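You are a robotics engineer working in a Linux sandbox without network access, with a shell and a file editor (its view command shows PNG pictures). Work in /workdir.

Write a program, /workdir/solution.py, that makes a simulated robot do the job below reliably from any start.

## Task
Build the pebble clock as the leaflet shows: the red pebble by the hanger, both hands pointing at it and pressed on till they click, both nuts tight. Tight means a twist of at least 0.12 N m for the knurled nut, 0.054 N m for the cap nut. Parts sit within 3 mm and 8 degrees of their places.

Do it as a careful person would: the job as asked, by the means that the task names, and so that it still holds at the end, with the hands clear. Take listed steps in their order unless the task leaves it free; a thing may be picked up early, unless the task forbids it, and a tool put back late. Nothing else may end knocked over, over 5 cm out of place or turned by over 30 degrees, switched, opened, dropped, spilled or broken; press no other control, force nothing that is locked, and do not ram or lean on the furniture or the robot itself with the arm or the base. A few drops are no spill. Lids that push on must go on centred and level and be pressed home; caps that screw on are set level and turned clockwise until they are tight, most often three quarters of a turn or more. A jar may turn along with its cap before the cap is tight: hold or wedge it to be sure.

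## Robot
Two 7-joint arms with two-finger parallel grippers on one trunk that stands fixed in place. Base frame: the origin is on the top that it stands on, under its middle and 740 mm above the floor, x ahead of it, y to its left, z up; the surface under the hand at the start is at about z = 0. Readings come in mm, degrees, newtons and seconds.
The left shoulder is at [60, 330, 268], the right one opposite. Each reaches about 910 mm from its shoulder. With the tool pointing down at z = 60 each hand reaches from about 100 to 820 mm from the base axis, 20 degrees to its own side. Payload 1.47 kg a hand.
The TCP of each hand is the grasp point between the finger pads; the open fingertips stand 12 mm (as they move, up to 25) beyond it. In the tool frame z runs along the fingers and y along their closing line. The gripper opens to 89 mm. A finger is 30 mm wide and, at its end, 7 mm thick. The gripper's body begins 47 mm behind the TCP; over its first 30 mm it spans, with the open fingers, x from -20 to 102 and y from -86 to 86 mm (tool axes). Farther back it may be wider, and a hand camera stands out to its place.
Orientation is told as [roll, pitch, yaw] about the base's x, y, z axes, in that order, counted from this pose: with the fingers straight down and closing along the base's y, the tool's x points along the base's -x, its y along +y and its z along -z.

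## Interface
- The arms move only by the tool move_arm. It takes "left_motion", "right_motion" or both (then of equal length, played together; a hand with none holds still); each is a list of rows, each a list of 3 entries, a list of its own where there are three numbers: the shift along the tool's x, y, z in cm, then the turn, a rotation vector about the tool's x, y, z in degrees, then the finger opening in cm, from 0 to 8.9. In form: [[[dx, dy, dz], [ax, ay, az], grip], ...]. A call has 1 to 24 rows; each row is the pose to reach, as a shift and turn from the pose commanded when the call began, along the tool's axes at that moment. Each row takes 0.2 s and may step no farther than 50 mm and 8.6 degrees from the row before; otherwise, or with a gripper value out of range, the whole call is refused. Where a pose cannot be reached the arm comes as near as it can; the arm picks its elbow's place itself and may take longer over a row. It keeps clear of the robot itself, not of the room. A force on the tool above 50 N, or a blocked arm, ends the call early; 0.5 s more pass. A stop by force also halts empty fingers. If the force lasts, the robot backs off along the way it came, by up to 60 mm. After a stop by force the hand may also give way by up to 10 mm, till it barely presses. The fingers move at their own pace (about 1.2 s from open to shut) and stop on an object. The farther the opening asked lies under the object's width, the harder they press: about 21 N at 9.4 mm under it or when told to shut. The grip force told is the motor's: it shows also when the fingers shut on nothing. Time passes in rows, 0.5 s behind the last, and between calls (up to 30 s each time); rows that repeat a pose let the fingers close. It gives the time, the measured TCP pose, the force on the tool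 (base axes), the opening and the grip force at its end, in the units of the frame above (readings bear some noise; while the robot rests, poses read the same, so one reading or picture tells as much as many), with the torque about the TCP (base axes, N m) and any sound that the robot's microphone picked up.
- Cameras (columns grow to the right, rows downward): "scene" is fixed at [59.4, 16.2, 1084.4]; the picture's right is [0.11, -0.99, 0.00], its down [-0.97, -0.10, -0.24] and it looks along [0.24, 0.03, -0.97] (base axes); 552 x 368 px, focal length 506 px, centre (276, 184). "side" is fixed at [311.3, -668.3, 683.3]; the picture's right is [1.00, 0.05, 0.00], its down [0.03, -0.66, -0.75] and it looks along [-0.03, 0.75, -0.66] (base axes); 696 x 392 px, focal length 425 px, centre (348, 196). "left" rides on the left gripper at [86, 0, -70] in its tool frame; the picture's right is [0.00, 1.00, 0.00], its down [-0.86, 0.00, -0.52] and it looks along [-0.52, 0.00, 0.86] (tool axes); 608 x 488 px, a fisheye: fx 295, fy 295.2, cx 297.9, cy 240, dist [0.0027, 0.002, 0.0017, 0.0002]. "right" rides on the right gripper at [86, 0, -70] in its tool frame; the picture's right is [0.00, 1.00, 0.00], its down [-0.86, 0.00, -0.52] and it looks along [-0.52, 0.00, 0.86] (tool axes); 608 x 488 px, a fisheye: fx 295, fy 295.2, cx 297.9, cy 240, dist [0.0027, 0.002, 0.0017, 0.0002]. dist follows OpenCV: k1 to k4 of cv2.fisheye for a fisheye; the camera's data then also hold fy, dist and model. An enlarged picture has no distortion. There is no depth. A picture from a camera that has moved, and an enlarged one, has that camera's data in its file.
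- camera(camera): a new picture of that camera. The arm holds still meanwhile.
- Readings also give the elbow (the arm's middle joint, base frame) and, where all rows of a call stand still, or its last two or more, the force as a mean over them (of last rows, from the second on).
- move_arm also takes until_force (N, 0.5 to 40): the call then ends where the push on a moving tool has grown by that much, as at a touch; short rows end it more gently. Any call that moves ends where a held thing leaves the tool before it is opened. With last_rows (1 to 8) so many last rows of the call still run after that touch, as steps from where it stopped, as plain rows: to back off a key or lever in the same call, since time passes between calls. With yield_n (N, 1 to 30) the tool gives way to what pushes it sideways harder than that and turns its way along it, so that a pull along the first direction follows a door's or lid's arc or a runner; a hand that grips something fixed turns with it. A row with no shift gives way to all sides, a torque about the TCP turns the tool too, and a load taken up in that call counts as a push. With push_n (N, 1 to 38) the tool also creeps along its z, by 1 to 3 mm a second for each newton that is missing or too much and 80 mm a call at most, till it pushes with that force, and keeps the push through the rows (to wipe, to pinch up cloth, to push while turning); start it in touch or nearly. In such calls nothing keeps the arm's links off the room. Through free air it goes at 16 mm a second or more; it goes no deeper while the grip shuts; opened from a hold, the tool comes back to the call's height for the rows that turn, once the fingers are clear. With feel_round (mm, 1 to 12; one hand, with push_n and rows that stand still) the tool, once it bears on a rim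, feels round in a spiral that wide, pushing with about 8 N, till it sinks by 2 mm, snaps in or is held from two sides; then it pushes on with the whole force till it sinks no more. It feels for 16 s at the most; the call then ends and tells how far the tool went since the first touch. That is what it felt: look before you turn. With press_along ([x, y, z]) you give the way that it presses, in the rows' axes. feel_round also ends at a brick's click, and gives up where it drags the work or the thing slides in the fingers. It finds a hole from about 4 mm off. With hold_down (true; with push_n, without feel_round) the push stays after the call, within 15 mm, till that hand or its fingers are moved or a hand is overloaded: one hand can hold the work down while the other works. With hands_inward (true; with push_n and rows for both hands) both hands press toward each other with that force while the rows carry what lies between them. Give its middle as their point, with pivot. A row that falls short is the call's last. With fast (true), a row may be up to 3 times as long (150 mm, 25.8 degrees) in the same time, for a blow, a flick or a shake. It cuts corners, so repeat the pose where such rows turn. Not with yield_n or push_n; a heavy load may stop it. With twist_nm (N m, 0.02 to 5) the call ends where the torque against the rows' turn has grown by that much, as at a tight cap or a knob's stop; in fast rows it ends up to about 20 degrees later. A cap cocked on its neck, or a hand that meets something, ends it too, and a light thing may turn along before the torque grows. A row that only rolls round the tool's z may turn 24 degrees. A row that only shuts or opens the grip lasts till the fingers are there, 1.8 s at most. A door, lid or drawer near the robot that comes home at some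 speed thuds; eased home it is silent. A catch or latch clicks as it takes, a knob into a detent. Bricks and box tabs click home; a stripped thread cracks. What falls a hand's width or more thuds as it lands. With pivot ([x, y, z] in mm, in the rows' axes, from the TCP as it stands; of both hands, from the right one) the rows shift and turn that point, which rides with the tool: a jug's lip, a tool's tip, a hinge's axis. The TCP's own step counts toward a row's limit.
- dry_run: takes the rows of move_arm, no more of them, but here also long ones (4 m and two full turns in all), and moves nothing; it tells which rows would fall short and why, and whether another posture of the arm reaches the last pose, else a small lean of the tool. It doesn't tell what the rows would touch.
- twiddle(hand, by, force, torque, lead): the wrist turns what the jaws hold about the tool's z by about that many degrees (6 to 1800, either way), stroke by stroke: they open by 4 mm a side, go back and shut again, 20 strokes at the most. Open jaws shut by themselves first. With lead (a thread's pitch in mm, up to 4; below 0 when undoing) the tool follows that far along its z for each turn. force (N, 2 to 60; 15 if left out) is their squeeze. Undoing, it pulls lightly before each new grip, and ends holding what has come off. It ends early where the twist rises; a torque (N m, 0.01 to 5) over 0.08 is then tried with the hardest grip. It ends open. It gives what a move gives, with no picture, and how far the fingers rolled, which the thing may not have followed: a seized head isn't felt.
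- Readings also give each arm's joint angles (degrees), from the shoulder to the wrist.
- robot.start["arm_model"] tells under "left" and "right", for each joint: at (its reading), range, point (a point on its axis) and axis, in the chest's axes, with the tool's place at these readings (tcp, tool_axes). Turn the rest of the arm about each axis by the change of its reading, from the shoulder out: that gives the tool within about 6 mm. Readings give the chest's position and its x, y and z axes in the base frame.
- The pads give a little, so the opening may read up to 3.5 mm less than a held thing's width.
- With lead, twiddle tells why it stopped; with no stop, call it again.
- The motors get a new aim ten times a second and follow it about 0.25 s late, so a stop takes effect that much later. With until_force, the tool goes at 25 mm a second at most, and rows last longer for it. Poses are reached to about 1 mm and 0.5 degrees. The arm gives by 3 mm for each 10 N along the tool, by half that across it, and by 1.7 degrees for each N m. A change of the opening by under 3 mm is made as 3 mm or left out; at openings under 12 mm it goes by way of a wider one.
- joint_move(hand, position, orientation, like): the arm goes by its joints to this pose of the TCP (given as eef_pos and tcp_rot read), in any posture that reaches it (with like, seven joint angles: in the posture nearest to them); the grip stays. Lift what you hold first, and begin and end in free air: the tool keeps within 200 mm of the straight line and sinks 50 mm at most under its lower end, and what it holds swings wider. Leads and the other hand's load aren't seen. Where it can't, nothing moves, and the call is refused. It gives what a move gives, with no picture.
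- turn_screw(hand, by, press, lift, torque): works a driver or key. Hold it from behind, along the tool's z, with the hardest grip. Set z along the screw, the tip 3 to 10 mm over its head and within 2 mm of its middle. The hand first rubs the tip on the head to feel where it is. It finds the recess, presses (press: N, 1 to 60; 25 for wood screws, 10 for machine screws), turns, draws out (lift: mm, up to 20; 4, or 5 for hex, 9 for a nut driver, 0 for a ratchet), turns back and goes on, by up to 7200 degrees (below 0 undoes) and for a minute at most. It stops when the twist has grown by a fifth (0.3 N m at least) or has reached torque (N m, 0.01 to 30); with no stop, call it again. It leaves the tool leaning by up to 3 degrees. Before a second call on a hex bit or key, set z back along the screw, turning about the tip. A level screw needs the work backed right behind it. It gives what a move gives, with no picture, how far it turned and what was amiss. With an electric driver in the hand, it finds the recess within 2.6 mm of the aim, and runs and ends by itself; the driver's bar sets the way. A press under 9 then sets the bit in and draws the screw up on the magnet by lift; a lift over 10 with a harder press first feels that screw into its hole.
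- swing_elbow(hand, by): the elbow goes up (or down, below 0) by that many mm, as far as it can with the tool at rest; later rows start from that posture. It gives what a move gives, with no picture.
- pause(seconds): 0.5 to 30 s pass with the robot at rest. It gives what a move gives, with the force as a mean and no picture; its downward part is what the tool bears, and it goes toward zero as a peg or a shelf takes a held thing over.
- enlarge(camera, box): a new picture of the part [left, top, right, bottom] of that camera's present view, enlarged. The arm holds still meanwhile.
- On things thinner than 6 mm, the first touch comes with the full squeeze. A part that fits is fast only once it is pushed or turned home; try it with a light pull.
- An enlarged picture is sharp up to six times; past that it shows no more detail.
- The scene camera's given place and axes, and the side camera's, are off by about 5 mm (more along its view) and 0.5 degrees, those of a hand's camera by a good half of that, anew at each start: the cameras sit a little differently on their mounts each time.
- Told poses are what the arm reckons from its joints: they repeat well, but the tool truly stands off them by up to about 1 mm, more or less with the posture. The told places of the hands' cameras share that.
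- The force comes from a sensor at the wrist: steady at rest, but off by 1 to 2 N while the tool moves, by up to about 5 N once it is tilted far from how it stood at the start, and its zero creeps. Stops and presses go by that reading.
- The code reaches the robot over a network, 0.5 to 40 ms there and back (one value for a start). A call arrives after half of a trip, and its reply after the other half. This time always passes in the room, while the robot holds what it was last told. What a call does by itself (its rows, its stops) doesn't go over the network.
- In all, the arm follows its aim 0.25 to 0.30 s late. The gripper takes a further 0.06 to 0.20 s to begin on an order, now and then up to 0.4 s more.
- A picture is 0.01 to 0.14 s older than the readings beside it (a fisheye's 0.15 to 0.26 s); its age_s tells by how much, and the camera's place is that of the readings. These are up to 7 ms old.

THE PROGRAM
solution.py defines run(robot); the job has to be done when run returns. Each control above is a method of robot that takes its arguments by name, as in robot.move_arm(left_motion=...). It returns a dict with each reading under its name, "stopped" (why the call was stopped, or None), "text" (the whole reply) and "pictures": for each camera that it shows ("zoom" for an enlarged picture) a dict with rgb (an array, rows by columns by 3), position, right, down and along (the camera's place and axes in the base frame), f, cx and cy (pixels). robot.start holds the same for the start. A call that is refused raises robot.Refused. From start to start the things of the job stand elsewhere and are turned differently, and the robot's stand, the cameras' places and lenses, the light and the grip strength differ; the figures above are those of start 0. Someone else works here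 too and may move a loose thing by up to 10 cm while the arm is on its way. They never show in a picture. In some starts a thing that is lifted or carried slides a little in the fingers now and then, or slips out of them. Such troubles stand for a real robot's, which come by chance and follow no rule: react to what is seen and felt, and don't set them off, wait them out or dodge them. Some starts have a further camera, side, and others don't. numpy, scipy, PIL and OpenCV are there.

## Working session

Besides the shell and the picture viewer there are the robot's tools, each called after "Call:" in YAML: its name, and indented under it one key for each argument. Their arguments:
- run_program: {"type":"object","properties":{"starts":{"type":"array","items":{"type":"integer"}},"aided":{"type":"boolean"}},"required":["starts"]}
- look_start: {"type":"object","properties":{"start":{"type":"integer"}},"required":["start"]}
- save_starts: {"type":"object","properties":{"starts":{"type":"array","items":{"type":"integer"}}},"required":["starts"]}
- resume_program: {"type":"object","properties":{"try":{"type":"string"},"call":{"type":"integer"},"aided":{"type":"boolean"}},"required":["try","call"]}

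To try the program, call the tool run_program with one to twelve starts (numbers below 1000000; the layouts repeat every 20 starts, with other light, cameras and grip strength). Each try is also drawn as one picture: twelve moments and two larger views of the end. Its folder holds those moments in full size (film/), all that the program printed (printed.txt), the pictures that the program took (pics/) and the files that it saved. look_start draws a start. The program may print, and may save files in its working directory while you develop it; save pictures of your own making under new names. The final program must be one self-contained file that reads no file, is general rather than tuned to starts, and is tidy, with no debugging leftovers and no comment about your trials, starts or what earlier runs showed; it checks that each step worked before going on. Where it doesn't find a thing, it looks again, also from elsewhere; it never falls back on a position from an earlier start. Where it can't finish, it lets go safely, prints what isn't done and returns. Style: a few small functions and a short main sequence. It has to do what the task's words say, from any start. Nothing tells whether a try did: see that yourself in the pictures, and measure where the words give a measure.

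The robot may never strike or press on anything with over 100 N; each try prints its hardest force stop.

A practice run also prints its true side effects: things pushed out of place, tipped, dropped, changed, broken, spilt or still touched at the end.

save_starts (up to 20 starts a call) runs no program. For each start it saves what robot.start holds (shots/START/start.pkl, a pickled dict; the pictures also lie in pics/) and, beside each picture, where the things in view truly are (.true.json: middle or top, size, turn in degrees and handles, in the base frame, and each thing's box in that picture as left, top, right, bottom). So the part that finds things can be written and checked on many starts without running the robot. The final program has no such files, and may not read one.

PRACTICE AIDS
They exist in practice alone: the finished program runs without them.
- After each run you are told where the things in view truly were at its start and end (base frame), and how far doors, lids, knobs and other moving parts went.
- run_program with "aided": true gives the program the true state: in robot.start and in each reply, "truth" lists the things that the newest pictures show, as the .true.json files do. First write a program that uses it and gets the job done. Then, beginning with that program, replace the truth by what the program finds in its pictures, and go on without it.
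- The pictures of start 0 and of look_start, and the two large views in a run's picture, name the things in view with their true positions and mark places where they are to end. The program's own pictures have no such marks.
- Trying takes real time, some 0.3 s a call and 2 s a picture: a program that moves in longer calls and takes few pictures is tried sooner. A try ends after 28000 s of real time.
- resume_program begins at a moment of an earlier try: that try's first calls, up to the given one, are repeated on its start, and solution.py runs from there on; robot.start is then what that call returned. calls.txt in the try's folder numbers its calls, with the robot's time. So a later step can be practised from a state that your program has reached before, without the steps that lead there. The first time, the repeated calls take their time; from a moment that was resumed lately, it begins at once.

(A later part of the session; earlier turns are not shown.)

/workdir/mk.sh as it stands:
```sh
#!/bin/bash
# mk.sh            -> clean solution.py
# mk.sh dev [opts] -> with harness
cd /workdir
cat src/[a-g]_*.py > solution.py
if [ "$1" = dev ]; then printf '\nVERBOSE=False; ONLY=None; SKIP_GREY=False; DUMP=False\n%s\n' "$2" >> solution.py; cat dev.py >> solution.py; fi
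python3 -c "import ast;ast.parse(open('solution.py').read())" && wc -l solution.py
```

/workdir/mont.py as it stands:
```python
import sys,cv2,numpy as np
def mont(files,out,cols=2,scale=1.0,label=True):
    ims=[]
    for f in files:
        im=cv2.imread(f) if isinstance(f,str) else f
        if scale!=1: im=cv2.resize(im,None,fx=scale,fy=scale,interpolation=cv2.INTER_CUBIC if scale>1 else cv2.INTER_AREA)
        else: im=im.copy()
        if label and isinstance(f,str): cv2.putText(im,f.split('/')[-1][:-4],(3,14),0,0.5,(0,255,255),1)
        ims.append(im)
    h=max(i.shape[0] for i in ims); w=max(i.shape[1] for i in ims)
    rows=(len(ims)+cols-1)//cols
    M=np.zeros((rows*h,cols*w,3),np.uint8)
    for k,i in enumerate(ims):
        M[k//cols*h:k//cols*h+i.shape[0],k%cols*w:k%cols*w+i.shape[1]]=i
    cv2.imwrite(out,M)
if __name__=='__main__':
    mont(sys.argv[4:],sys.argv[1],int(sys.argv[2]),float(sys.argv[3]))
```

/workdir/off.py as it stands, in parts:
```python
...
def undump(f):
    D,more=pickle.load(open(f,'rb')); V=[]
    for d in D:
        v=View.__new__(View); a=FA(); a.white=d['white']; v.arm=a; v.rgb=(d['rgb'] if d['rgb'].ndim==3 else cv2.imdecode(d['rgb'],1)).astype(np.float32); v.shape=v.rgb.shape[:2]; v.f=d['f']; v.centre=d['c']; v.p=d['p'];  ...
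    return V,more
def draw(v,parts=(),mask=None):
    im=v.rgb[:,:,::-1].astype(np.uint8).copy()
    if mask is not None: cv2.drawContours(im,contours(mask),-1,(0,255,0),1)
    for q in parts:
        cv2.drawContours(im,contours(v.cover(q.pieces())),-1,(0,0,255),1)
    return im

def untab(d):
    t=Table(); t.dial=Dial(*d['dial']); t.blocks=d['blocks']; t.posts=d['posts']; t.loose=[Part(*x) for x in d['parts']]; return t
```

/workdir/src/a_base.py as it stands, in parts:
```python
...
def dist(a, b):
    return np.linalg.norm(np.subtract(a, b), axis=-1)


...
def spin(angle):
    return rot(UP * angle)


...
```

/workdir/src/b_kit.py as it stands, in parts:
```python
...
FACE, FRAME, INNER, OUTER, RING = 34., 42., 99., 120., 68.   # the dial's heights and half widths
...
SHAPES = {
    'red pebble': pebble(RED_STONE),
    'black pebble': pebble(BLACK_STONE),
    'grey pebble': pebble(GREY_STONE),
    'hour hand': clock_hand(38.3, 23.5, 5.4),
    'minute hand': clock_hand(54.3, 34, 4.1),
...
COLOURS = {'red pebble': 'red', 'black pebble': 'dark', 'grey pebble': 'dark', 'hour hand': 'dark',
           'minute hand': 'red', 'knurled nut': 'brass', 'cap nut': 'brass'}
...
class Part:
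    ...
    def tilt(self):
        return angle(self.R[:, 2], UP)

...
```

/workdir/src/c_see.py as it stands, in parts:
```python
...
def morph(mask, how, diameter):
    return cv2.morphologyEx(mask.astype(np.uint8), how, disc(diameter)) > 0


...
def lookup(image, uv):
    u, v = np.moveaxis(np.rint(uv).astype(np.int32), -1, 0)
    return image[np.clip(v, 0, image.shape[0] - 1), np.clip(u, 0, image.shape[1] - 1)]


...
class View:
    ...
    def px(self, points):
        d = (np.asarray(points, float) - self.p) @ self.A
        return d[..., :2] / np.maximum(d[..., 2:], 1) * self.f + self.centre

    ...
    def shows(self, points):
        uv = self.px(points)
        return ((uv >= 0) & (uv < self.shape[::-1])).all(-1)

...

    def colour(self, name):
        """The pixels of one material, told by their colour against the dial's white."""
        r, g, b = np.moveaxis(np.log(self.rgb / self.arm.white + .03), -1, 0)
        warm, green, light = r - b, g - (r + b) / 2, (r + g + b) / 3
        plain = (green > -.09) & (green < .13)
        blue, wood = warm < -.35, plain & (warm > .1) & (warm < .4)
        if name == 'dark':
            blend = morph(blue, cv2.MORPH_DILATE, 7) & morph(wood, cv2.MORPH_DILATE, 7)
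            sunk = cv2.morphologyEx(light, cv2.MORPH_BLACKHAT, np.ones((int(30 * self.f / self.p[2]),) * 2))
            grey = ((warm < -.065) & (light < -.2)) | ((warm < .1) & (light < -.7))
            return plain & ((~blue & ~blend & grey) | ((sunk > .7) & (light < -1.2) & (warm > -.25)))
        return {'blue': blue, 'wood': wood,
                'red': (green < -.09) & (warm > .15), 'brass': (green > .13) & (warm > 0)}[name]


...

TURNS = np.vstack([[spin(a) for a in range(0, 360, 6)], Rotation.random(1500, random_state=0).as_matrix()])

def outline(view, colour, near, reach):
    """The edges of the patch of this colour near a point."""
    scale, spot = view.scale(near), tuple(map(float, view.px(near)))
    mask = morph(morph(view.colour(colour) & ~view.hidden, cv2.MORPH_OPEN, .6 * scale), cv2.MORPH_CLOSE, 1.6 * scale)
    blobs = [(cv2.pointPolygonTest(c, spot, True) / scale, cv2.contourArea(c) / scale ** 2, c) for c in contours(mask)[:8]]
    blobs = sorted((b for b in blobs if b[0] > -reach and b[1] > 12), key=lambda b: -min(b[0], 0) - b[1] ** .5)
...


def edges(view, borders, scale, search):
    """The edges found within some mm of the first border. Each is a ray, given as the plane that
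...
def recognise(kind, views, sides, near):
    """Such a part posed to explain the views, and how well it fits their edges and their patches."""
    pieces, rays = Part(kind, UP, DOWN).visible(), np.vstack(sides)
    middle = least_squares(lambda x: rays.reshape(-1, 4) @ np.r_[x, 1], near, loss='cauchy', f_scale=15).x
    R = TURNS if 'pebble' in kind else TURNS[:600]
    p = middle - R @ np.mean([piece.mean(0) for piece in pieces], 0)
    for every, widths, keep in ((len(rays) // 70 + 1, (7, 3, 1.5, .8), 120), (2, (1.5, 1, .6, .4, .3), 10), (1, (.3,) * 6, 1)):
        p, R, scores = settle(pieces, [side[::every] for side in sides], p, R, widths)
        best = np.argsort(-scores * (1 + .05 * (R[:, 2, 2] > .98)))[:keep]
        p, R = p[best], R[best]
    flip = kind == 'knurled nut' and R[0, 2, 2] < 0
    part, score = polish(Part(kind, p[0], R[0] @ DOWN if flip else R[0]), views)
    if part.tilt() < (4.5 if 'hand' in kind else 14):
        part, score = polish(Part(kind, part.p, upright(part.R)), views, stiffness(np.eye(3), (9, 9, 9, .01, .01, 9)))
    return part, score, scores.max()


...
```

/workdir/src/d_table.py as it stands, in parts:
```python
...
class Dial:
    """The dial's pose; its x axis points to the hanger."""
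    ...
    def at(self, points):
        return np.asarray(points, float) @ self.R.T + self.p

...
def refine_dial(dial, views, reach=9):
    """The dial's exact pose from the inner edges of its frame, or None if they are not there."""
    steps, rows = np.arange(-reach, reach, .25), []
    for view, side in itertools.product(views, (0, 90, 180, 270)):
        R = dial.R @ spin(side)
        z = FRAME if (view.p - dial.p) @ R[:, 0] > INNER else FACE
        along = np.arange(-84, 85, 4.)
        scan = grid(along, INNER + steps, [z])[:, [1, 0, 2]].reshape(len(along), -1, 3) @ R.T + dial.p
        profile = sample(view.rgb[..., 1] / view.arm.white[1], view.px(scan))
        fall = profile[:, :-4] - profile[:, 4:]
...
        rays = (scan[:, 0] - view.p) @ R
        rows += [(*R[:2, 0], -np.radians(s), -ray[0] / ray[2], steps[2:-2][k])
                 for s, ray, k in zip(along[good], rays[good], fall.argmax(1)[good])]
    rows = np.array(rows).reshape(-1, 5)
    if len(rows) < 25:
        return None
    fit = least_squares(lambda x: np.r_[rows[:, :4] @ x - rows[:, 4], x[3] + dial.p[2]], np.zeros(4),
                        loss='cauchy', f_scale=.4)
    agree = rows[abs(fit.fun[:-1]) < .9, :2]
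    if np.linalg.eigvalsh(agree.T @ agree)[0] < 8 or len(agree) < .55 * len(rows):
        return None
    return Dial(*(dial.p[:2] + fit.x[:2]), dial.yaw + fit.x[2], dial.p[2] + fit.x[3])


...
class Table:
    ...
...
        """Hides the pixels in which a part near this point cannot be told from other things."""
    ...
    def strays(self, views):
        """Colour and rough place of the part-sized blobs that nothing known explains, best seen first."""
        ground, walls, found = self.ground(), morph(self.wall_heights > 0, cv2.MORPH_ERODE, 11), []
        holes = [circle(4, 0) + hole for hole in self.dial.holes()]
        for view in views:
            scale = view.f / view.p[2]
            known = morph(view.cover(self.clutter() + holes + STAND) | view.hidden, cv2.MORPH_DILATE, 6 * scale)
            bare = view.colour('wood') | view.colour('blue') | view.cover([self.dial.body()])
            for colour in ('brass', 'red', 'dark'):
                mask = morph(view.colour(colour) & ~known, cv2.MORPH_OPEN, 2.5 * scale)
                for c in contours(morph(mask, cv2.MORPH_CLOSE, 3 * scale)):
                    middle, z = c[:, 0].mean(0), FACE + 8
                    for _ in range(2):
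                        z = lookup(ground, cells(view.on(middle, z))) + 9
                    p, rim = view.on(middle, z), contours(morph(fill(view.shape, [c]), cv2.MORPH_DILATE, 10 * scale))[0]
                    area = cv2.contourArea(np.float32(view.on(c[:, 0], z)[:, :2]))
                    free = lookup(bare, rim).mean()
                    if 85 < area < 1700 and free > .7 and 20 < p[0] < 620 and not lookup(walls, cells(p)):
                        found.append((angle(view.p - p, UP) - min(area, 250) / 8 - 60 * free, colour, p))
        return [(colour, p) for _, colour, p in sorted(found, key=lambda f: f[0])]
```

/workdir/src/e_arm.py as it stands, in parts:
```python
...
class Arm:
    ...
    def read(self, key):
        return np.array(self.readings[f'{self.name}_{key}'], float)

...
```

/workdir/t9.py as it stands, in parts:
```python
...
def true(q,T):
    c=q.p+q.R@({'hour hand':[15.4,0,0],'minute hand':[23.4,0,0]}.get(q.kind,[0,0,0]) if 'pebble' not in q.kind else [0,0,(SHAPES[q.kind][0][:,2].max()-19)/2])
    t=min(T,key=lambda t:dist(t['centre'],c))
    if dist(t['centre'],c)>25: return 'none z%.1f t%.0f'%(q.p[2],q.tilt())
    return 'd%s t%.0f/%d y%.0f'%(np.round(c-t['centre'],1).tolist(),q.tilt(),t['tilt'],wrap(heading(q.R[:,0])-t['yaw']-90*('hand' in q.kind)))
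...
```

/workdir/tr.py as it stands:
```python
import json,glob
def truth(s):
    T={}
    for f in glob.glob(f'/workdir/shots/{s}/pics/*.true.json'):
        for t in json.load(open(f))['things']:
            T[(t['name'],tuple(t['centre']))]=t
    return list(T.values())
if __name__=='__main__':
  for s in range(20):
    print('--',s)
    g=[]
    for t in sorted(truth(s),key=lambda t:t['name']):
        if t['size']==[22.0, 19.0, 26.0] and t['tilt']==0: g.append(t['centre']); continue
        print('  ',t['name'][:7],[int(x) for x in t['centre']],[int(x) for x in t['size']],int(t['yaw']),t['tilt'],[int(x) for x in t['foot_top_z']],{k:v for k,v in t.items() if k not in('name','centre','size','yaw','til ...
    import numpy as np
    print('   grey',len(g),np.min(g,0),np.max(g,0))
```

```bash
cd /workdir && python3 - <<'E'
def sub(f,a,b,n=1):
    s=open(f).read(); assert s.count(a)>=1,(f,a); open(f,'w').write(s.replace(a,b,n))
C='src/c_see.py'; D='src/d_table.py'
sub(C,"TURNS = np.vstack([[spin(a) for a in range(0, 360, 6)], Rotation.random(1500, random_state=0).as_matrix()])",
"TURNS = np.vstack([[spin(a) for a in range(0, 360, 1)], Rotation.random(1500, random_state=0).as_matrix()])\nSHIFTS = np.random.default_rng(0).normal(0, 1, (len(TURNS), 3)) * [3, 3, 5]")
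sub(C,'''    R = TURNS if 'pebble' in kind else TURNS[:600]
    p = middle - R @ np.mean([piece.mean(0) for piece in pieces], 0)
    for every, widths, keep in ((len(rays) // 70 + 1, (7, 3, 1.5, .8), 120),''','''    p, R = middle + SHIFTS - TURNS @ np.mean([piece.mean(0) for piece in pieces], 0), TURNS
    for every, widths, keep in ((len(rays) // 70 + 1, (5, 3, 2, 1.2, .8), 120),''')
sub(C,"    return edges(view, [c for _, _, c in blobs], scale, .7)\n","    rays = edges(view, [c for _, _, c in blobs], scale, .7)\n    return rays[dist(rays @ np.r_[near, 1], 0) < 42]\n")
sub(C,"""        if name == 'dark':
            blend = morph(blue, cv2.MORPH_DILATE, 7) & morph(wood, cv2.MORPH_DILATE, 7)
            sunk = cv2.morphologyEx(light, cv2.MORPH_BLACKHAT, np.ones((int(30 * self.f / self.p[2]),) * 2))
            grey = ((warm < -.065) & (light < -.2)) | ((warm < .1) & (light < -.7))
            return plain & ((~blue & ~blend & grey) | ((sunk > .7) & (light < -1.2) & (warm > -.25)))
""","""        if name == 'dark':
            blend = morph(blue, cv2.MORPH_DILATE, 7) & morph(wood, cv2.MORPH_DILATE, 7)
            grey = ~blue & ~blend & (((warm < -.065) & (light < -.2)) | ((warm < .1) & (light < -.7)))
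            sunk = cv2.morphologyEx(light, cv2.MORPH_BLACKHAT, np.ones((int(30 * self.f / self.p[2]),) * 2))
            shaded = (sunk > .7) & (light < -1.2) & (warm > -.25)
            return plain & (grey | ((warm < .1) & (light < -1.65)) if strict else grey | shaded)
""")
sub(C,"def colour(self, name):","def colour(self, name, strict=False):")
sub(D,"mask = morph(view.colour(colour) & ~known","mask = morph(view.colour(colour, strict=True) & ~known")
E
cat > t13.py <<'E'
exec(open('t9.py').read().split('IM=[]')[0])
bad=0;n=0;t0=time.time()
for f in sorted(glob.glob(f'runs/{pat}*/*_loc.pk')):
    V,m=undump(f); tb=untab(m['table']); near=m['near']; tb.loose=[q for q in tb.loose if dist(q.p[:2],near[:2])>20]
    t=min(m['truth'],key=lambda t:dist(t['centre'][:2],near[:2]))
    if dist(t['centre'][:2],near[:2])>14 or len(V)<3 or (want=='hand')!=('hand' in t['name']) or (want=='right' and near[1]>190): continue
    [tb.screen(v,near) for v in V]; S=[outline(v,m['colour'],near,14) for v in V]
    for I in list(itertools.combinations(range(len(V)),3))[::2]:
        if sum(len(S[i])>10 for i in I)<3: continue
        F=sorted((recognise(k,[V[i] for i in I],[S[i] for i in I],near) for k in SHAPES if COLOURS[k]==m['colour'] and (want!='hand' or 'hand' in k)),key=lambda f:-f[1]*f[2]); q,s,s2=F[0]; n+=1
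        if s<.66 or abs(q.tilt()-t['tilt'])>6: print(f[5:-7],I,q.kind[:6],'%.2f %.2f'%(s,s2),true(q,m['truth']))
print(n,(time.time()-t0)/n)
E
python3 t13.py '02[34]' hand | sed 's/np.float64//g'; python3 t13.py '024' right | sed 's/np.float64//g'
```

```text
023_start2/0085 (1, 2, 3) hour h 0.64 0.38 d[-0.1, -0.9, 1.2] t86/90 y90
55 0.5317452820864591
024_start3/0261 (0, 1, 2) knurle 0.64 0.66 d[0.7, 0.4, 0.6] t0/180 y-59
32 0.8301463425159454
```

```bash
cd /workdir && ./mk.sh dev "DUMP=True"
```

```text
1470 solution.py
```

Call:
run_program:
  starts: [12,3]
  aided: true

```text
start 12: the program ran to its end; ended at 1348 s after 627 calls; force stops 0; side effects: none; picture: runs/025_start12/film.png
truly, at the start (base frame, mm): clock dial middle [307.0, 40.0, 33.0], turned -89.0 degrees; pegged pebble middle [349.0, -200.0, 24.0], turned -152.0 degrees; pegged pebble middle [264.0, 366.0, 23.0], turned 85.0 degrees; pegged pebble middle [264.0, 310.0, 23.0], turned -155.0 degrees; pegged pebble middle [349.0, -260.0, 24.0], turned 14.0 degrees; pegged pebble middle [264.0, 254.0, 23.0], turned 43.0 degrees; pegged pebble middle [320.0, 366.0, 23.0], turned -129.0 degrees; pegged pebble middle [398.0, -147.0, 22.0], turned -104.0 degrees; pegged pebble middle [320.0, 310.0, 23.0], turned -136.0 degrees; pegged pebble middle [320.0, 254.0, 23.0], turned 129.0 degrees; pegged pebble middle [454.0, -225.0, 14.0], turned -64.0 degrees; pegged pebble middle [376.0, 366.0, 23.0], turned 177.0 degrees; pegged pebble middle [376.0, 310.0, 23.0], turned -177.0 degrees; knurled nut middle [290.0, -208.0, 18.0], turned 90.0 degrees; hour hand middle [237.0, -116.0, 5.0], turned 69.0 degrees; minute hand middle [341.0, -368.0, 5.0], turned 157.0 degrees
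truly, at the end (base frame, mm): clock dial middle [308.0, 40.0, 33.0], turned -89.0 degrees; pegged pebble middle [352.0, -198.0, 24.0], turned -153.0 degrees; pegged pebble middle [264.0, 366.0, 23.0], turned 85.0 degrees; pegged pebble middle [264.0, 310.0, 23.0], turned -155.0 degrees; pegged pebble middle [351.0, -257.0, 24.0], turned 13.0 degrees; pegged pebble middle [264.0, 254.0, 23.0], turned 43.0 degrees; pegged pebble middle [320.0, 366.0, 23.0], turned -129.0 degrees; pegged pebble middle [402.0, -145.0, 22.0], turned -105.0 degrees; pegged pebble middle [320.0, 310.0, 23.0], turned -136.0 degrees; pegged pebble middle [320.0, 254.0, 23.0], turned 129.0 degrees; pegged pebble middle [454.0, -225.0, 14.0], turned -64.0 degrees; pegged pebble middle [376.0, 366.0, 23.0], turned 177.0 degrees; pegged pebble middle [376.0, 310.0, 23.0], turned -177.0 degrees; knurled nut middle [293.0, 40.0, 38.0], turned 103.0 degrees; hour hand middle [237.0, -116.0, 5.0], turned 69.0 degrees; minute hand middle [341.0, -368.0, 5.0], turned 157.0 degrees
Looking again: the dial has moved
Looking again: the dial has moved
Looking again: the dial has moved
Looking again: the dial has moved
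Looking again: the dial has moved
Looking again: the knurled nut was not found
Looking again: the knurled nut was not found
Looking again: the knurled nut was not found
Looking again: the knurled nut was not found
Looking again: the knurled nut was not found
Looking again: the knurled nut was not found
Looking again: the knurled nut was not found
Looking again: the knurled nut was not found
Looking again: the knurled nut was not found
Not done: knurled nut, red pebble, grey pebble, grey pebble, black pebble, grey pebble, grey pebble, black pebble, grey pebble, grey pebble, black peb
 747  1348 end

start 3: the program ran to its end; ended at 1196 s after 551 calls; force stops 0; side effects: none; picture: runs/025_start3/film.png
truly, at the start (base frame, mm): clock dial middle [341.0, 68.0, 33.0], turned -95.0 degrees; pegged pebble middle [341.0, -223.0, 24.0], turned -157.0 degrees; pegged pebble middle [264.0, 366.0, 23.0], turned 85.0 degrees; pegged pebble middle [264.0, 310.0, 23.0], turned -155.0 degrees; pegged pebble middle [336.0, -282.0, 24.0], turned 9.0 degrees; pegged pebble middle [264.0, 254.0, 23.0], turned 43.0 degrees; pegged pebble middle [320.0, 366.0, 23.0], turned -129.0 degrees; pegged pebble middle [417.0, -111.0, 14.0], turned 42.0 degrees; pegged pebble middle [320.0, 310.0, 23.0], turned -136.0 degrees; pegged pebble middle [320.0, 254.0, 23.0], turned 129.0 degrees; pegged pebble middle [480.0, -230.0, 14.0], turned 42.0 degrees; pegged pebble middle [376.0, 366.0, 23.0], turned 177.0 degrees; pegged pebble middle [376.0, 310.0, 23.0], turned -177.0 degrees; knurled nut middle [281.0, -226.0, 18.0], turned 86.0 degrees; hour hand middle [227.0, -155.0, 13.0], turned -60.0 degrees; minute hand middle [244.0, -332.0, 13.0], turned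 -96.0 degrees
truly, at the end (base frame, mm): clock dial middle [340.0, 66.0, 33.0], turned -94.0 degrees; pegged pebble middle [341.0, -223.0, 24.0], turned -157.0 degrees; pegged pebble middle [264.0, 366.0, 23.0], turned 85.0 degrees; pegged pebble middle [264.0, 310.0, 23.0], turned -155.0 degrees; pegged pebble middle [336.0, -282.0, 24.0], turned 9.0 degrees; pegged pebble middle [264.0, 254.0, 23.0], turned 43.0 degrees; pegged pebble middle [320.0, 366.0, 23.0], turned -129.0 degrees; pegged pebble middle [367.0, -83.0, 12.0], turned -33.0 degrees; pegged pebble middle [320.0, 310.0, 23.0], turned -136.0 degrees; pegged pebble middle [320.0, 254.0, 23.0], turned 129.0 degrees; pegged pebble middle [480.0, -230.0, 14.0], turned 42.0 degrees; pegged pebble middle [376.0, 366.0, 23.0], turned 177.0 degrees; pegged pebble middle [376.0, 310.0, 23.0], turned -177.0 degrees; knurled nut middle [325.0, 67.0, 38.0], turned 94.0 degrees; hour hand middle [227.0, -155.0, 13.0], turned -60.0 degrees; minute hand middle [244.0, -332.0, 13.0], turned -96.0 degrees
Looking again: the dial has moved
Looking again: the knurled nut was not found
Looking again: the knurled nut was not found
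Looking again: the knurled nut was not found
Looking again: the knurled nut was not found
Looking again: the knurled nut was not found
Looking again: the knurled nut was not found
Looking again: the knurled nut was not found
Looking again: the knurled nut was not found
Looking again: the knurled nut was not found
Looking again: the knurled nut was not found
Looking again: the knurled nut was not found
Looking again: the knurled nut was not found
Looking again: the knurled nut was not found
Not done: knurled nut, red pebble, grey pebble, grey pebble, black pebble, grey pebble, grey pebble, black pebble, grey pebble, grey pebble, black peb
 662  1196 end
```

```bash
cd /workdir; sed -n '/PLAN/,$p' runs/025_start12/log.txt | cut -c1-190 | head -24; echo; sed -n '/PLAN/,$p' runs/025_start3/log.txt | cut -c1-190 | head -28; ls runs/025_start12/*nodial.jpg runs/025_start3/*nodial.jpg | tr '\n' ' '
```

```text
 188   334 PLAN knurle [290.5, -207.3, 18.9] t0 h-60 r yaw -240 lean 0 roll -0 off 0.0 depth 2.0 w 20.2 -> [0.0, 0.0] [294.0, 41.0, 61.0] yaw -240 tip 0 t0 short 0.0 cost [26.4] 1.5s
 191   343  inspect #181 knurle [290.5, -207.3, 18.9] t0 h-60 n 74 sc 0.80 fill 0.92 OK ('d', [0.2, -0.1, 0.0], [0.0, 0.0, 0.0]) | true d[0.7, 0.6, 0.9] t0 y90.0
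 194   351    #186 r 3 {'until_force': 4} [290.9, -207.6, 41.9] [0.0, -0.0, 120.0] F [-0.1, -0.3, 0.3] g29.3/0
 195   352    #187 r 1 {} [291.0, -207.6, 41.9] [0.0, 0.0, 120.0] F [0.0, -0.6, 0.3] g19.8/24
 196   353    #188 r 2 {'until_force': 6} [290.6, -207.5, 55.4] [-0.0, 0.0, 120.0] F [-0.1, -0.2, -0.1] g19.8/24
Looking again: the dial has moved
 200   358    #191 r 1 {'until_force': 4} [295.7, 41.1, 126.0] [0.0, 0.0, 119.0] F [0.0, -0.2, -0.1] g19.8/25
 205   364    #193 r 2 {'until_force': 3} [290.5, -207.8, 41.8] [-0.0, -0.0, 120.0] F [-0.1, -0.2, 0.4] g19.8/24 stopped in row 2 (right hand): touch; the 
 206   365    #194 r 1 {} [291.4, -207.6, 41.7] [-0.0, -0.0, 120.0] F [0.0, -0.1, 0.1] g28.9/0
 230   409 strays 4 loose 15 fitted 0
 239   426 locate brass [292.0, -204.0, 17.0] 3 r [('knu', 0.8, 0.7), ('cap', 0.55, 0.27)] -> knurle [291.6, -206.3, 18.5] t0 h-128 | true d[0.6, 0.7, 0.5] t0 y96.0 9s
 241   426 PLAN knurle [291.6, -206.3, 18.5] t0 h-128 r yaw -248 lean 0 roll 0 off 0.0 depth 2.0 w 20.2 -> [0.0, 0.0] [294.0, 42.0, 61.0] yaw -248 tip 0 t0 short 0.0 cost [28.9] 1.3s
 245   436  inspect #229 knurle [291.6, -206.3, 18.5] t0 h-128 n 74 sc 0.78 fill 0.93 OK ('d', [0.1, 0.6, 0.1], [0.0, 0.0, 0.0]) | true d[0.8, 1.3, 0.6] t0 y96.0
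 248   444    #234 r 3 {'until_force': 4} [292.0, -205.7, 41.5] [0.0, 0.0, 112.0] F [0.1, -0.1, 0.4] g28.9/0
 249   445    #235 r 1 {} [291.7, -205.9, 41.4] [0.0, 0.0, 112.0] F [-0.9, -0.6, 0.1] g19.4/25
 250   447    #236 r 2 {'until_force': 6} [291.9, -205.3, 55.3] [0.0, 0.0, 112.0] F [0.2, -0.1, 0.0] g19.4/25
Looking again: the dial has moved
 255   452    #240 r 1 {'until_force': 4} [293.6, 41.3, 126.5] [-0.0, 0.0, 112.0] F [0.1, -0.1, -0.2] g19.4/25
 260   458    #242 r 2 {'until_force': 3} [292.0, -205.9, 43.5] [0.0, 0.0, 112.0] F [0.2, 0.0, -0.1] g19.4/25 stopped in row 2 (right hand): touch; the 
 261   460    #243 r 1 {} [292.0, -205.9, 43.5] [0.0, 0.0, 112.0] F [0.3, 0.0, -0.1] g28.9/0
 290   515 strays 5 loose 15 fitted 0
 300   532 locate brass [292.0, -207.0, 17.0] 3 r [('knu', 0.78, 0.72), ('cap', 0.56, 0.29)] -> knurle [293.2, -206.3, 18.8] t0 h149 | true d[0.2, 0.7, 0.8] t0 y90.0 9s
 301   532 PLAN knurle [293.2, -206.3, 18.8] t0 h149 r yaw -226 lean 0 roll -0 off 0.0 depth 2.0 w 20.2 -> [0.0, 0.0] [294.0, 41.0, 61.0] yaw -226 tip 0 t0 short 0.0 cost [29.7] 1.4s
 304   537  inspect #281 knurle [293.2, -206.3, 18.8] t0 h149 n 73 sc 0.80 fill 0.91 OK ('d', [0.2, 0.0, 0.1], [0.0, 0.0, 1.0]) | true d[0.4, 0.7, 0.9] t0 y90.0

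 205   364 PLAN knurle [281.3, -225.6, 18.0] t0 h56 r yaw -19 lean 0 roll -0 off 0.0 depth 2.0 w 20.2 -> [0.0, 0.0] [327.0, 69.0, 61.0] yaw -19 tip 0 t0 short 0.0 cost [31.0] 1.5s
 208   370  inspect #196 knurle [281.3, -225.6, 18.0] t0 h56 n 72 sc 0.80 fill 0.93 OK ('d', [0.3, 0.2, 0.1], [-0.0, -0.0, -0.0]) | true d[0.6, 0.6, 0.1] t0 y86.0
 210   378    #201 r 3 {'until_force': 4} [281.1, -225.9, 40.3] [0.0, 0.0, -19.0] F [0.1, 0.0, 0.3] g28.8/0
 211   379    #202 r 1 {} [281.0, -225.9, 40.3] [0.0, 0.0, -19.0] F [0.0, 0.0, 0.2] g19.6/25
 213   380    #203 r 2 {'until_force': 6} [282.0, -224.7, 55.6] [0.0, 0.0, -19.0] F [0.0, 0.0, -0.3] g19.6/25
 216   384  dial [326.8, 69.0, 0.6] 355.3 ('true', [326.6, 69.3], -5.0)
 217   384  inspect #206 knurle [326.6, 69.0, 76.8] t1 h55 n 24 sc 0.81 fill 0.98 OK ('d', [-0.6, 0.3, -0.0], [-0.0, 1.0, 0.0]) | true d[1.3, 0.0, -0.2] t1 y94.0
 222   391    #211 r 1 {'until_force': 3.5} [325.2, 69.2, 67.9] [-0.0, -0.0, -19.0] F [-0.2, 0.4, 0.8] g19.6/24 stopped in row 1 (right hand): touch; the 
 222   392    #212 r 5 {'push_n': 4} [325.2, 69.2, 67.8] [-0.0, -0.0, -19.0] F [-0.7, -0.6, 3.0] g19.6/24
 259   456    #213 r 0 {'by': np.float64(1800.0), 'force': 18, 'torque': 0.2, 'lead': 1.25} [325.9, 67.7, 62.5] [1.0, -0.0, 40.0] F [-0.3, 0.4, 0.2] g30.8/0 fingers rolled: 1200.0 strokes: 7
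 290   505    #214 r 0 {'by': np.float64(693.39), 'force': 18, 'torque': 0.2, 'lead': 1.25} [325.5, 67.3, 60.4] [0.0, -0.0, 67.0] F [-0.1, 0.1, 0.2] g29.6/0 fingers rolled: 693.0 strokes: 5
 291   505    #215 r 1 {} [325.5, 67.2, 60.4] [0.0, -0.0, 67.0] F [-0.1, 0.2, 0.1] g29.6/0
 301   522    #216 r 0 {'by': np.float64(180.0), 'force': 18, 'torque': 0.2, 'lead': 1.25} [325.1, 66.4, 60.8] [0.0, -0.0, 67.0] F [-0.3, 0.1, 0.4] g29.6/0 fingers rolled: 180.0 strokes: 2
 314   545    #217 r 0 {'by': np.float64(203.79), 'force': 18, 'torque': 0.2, 'lead': 1.25} [325.2, 67.2, 60.8] [-0.0, -1.0, -155.0] F [-0.2, 0.4, 0.5] g29.6/0 fingers rolled: 95.0 strokes: 
 314   545    #218 r 1 {} [325.2, 67.2, 60.8] [-0.0, -1.0, -155.0] F [-0.3, 0.4, 0.4] g29.6/0
Looking again: the dial has moved
 342   593 strays 4 loose 14 fitted 0
 349   607    q #250 move_arm r [-47.0, -31.0, 82.0, 148.0, 44.0, 46.0, 90.0] [364.0, -142.0, 81.0]
 349   608    q #251 move_arm r [-48.0, -30.0, 82.0, 148.0, 44.0, 46.0, 89.0] [364.0, -142.0, 79.0]
 351   608 locate dark [364.0, -87.0, 9.0] 3 r [('bla', 0.79, 0.43), ('gre', 0.55, 0.31), ('hou', 0.0, 0.25)] -> black  [365.2, -86.8, 11.2] t100 h-128 | true d[1.2, 0.0, 0.0] t102 y-33.0 10
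Looking again: the knurled nut was not found
 352   610    q #253 move_arm r [-48.0, -30.0, 82.0, 148.0, 44.0, 46.0, 89.0] [364.0, -141.0, 80.0]
 352   610    #253 r 1 {} [363.9, -141.0, 79.7] [-0.0, 0.0, 90.0] F [0.0, 0.4, 0.2] g88.8/0
 382   666 strays 0 loose 15 fitted 0
Looking again: the knurled nut was not found
 406   710 strays 0 loose 15 fitted 0
Looking again: the knurled nut was not found
 430   753 strays 0 loose 15 fitted 0
runs/025_start12/0023_nodial.jpg runs/025_start12/0190_nodial.jpg runs/025_start12/0239_nodial.jpg runs/025_start12/0287_nodial.jpg runs/025_start12/0332_nodial.jpg runs/025_start12/0397_nodial.jpg runs/025_start3/0220_nodial.jpg 
```

```bash
cd /workdir && cat > t14.py <<'E'
exec(open('off.py').read())
IM=[]
for f in sys.argv[1:]:
    V,m=undump('runs/'+f+'_nodial.pk'); d=Dial(*m['dial']); v=V[0]; im=draw(v); im[v.hidden]//=2
    for z in (FACE,FRAME): cv2.polylines(im,[np.int32(v.px(d.at([[-INNER,-INNER,z],[-INNER,INNER,z],[INNER,INNER,z],[INNER,-INNER,z]])))],True,(0,255,0),1)
    IM.append(cv2.resize(im,(400,400))); print(f,[(r,(lambda e:e and np.round([*(e.p-d.p),e.yaw-d.yaw],1))(refine_dial(d,V,r))) for r in (3,6,9,16)])
mont(IM,'v/a.png',4,1,False)
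E
python3 t14.py 025_start12/0190 025_start12/0239 025_start12/0397 025_start3/0220
```

```text
025_start12/0190 [(3, None), (6, None), (9, None), (16, None)]
025_start12/0239 [(3, None), (6, None), (9, None), (16, None)]
025_start12/0397 [(3, None), (6, None), (9, None), (16, None)]
025_start3/0220 [(3, None), (6, None), (9, None), (16, None)]
```

View /workdir/v/a.png

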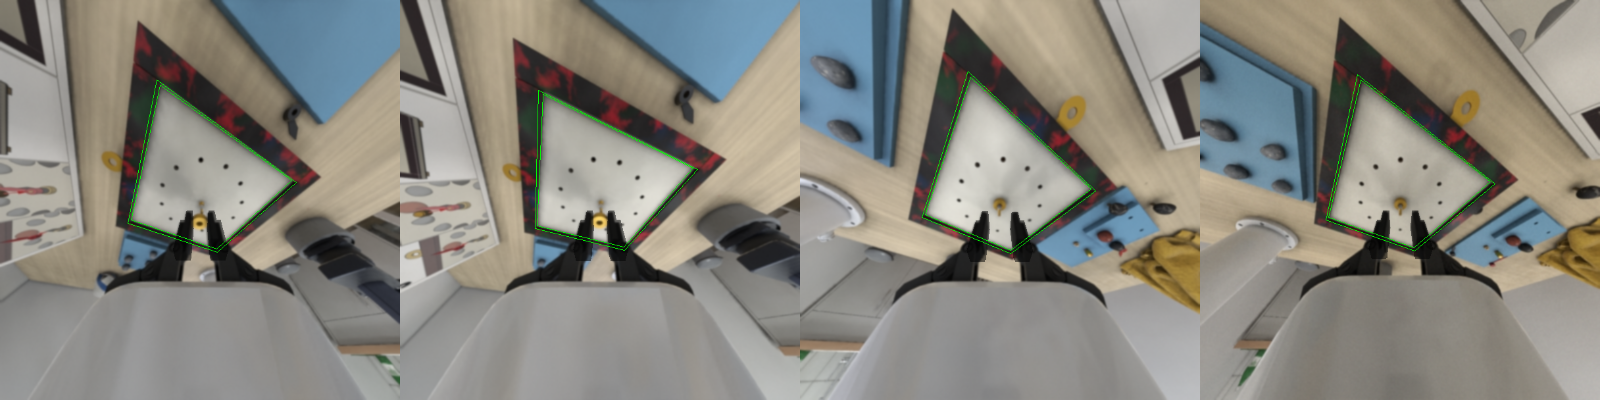

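```bash
cd /workdir && python3 - <<'E'
def sub(f,a,b,n=1):
    s=open(f).read(); assert s.count(a)>=1,(f,a); open(f,'w').write(s.replace(a,b,n))
D='src/d_table.py'
sub(D,"""        fall = profile[:, :-4] - profile[:, 4:]
        good = (fall.max(1) > .13) & view.shows(scan).all(1) & ~lookup(view.hidden, view.px(scan)).any(1)
""","""        fall = -gaussian_filter1d(profile, 4, order=1)
        good = (fall.max(1) > .012) & view.shows(scan).all(1) & ~lookup(view.hidden, view.px(scan)).any(1)
""")
sub(D,"steps[2:-2][k])","steps[k])")
E
sed -i 's/for r in (3,6,9,16)/for r in (4,9,16)/; s/(e.p-d.p),e.yaw-d.yaw/e.p,e.yaw/' t14.py; python3 t14.py 025_start12/0190 025_start12/0239 025_start12/0397 025_start3/0220 025_start12/0023; grep " dial" runs/025_start12/log.txt; grep -n "def screen" -B22 -A10 src/d_table.py
```

```text
025_start12/0190 [(4, array([293.7,  39.8,   1.1,   0.6])), (9, array([293.6,  39.7,   1.3,   0.6])), (16, array([293.7,  39.6,   1.4,   0.6]))]
025_start12/0239 [(4, array([293.6,  39.9,   1.1,   0.7])), (9, array([293.6,  39.7,   1.2,   0.6])), (16, array([293.6,  39.7,   1.3,   0.6]))]
025_start12/0397 [(4, array([294.3,  40.8,   1. ,   0.8])), (9, array([294.3,  40.8,   1. ,   0.8])), (16, array([294.3,  40.8,   1. ,   0.8]))]
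025_start3/0220 [(4, array([326.4,  67.8,   0.7, 355.5])), (9, array([326.4,  67.7,   0.7, 355.5])), (16, array([326.4,  67.7,   0.7, 355.5]))]
025_start12/0023 [(4, None), (9, None), (16, None)]
  40    81  dial [293.4, 40.5, 0.0] 0.8 ('true', [292.5, 39.7], 1.0)
  58   118  dial [294.0, 40.9, 0.0] 0.9 ('true', [292.5, 39.7], 1.0)
Looking again: the dial has moved
Looking again: the dial has moved
Looking again: the dial has moved
Looking again: the dial has moved
 413   723  dial [294.2, 40.3, 0.9] 0.7 ('true', [292.5, 39.7], 1.0)
Looking again: the dial has moved
161-            shares = [filled(view, part) for view in views if view.shows(part.p)]
162-            return max(shares, default=1) > .7
163-
164-        self.loose = [part for part in self.loose if seen(part)]
165-        self.fitted = {seat: part for seat, part in self.fitted.items()
166-                       if 'pebble' not in part.kind or seen(part.moved(self.dial.p, self.dial.R))}
167-
168-    def clutter(self, but=None):
169-        """The solids that can hide a part or be mistaken for it."""
170-        if self.dial is None:
171-            return []
172-        shaft = [self.dial.at(cylinder(4.5, FACE, z)) for z in (FRAME, SHAFT)]
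173-        return self.dial.solids() + shaft + STAND[:2] + [s for part in self.parts(but) for s in part.pieces()]
174-
175-    def ground(self):
176-        face = [self.dial.at(grid((-INNER, INNER), (-INNER, INNER), [FACE]))] if self.dial else []
177-        return raise_to(np.zeros(SIZE, np.float32), self.blocks + face)
178-
179-    def heights(self, but=None, more=()):
180-        heights = np.maximum(self.ground(), self.wall_heights)
181-        return raise_to(heights, self.clutter(but) + self.posts + STAND + list(more))
182-
183:    def screen(self, view, near):
184-        """Hides the pixels in which a part near this point cannot be told from other things."""
185-        solids = [s for s in self.clutter() if dist(s[:, :2], near[:2]).min() < 260]
186-        solids += [s for s in self.posts if dist(s.mean(0)[:2], near[:2]) > 7]
187-        if near[2] < FACE - 8:
188-            solids.append(self.dial.body())
189-        view.hidden = morph(view.cover(solids) | view.hidden, cv2.MORPH_DILATE, 2.4 * view.scale(near))
190-        return view
191-
192-    def map(self, views):
193-        self.blocks, self.posts = find_mats(views)
```

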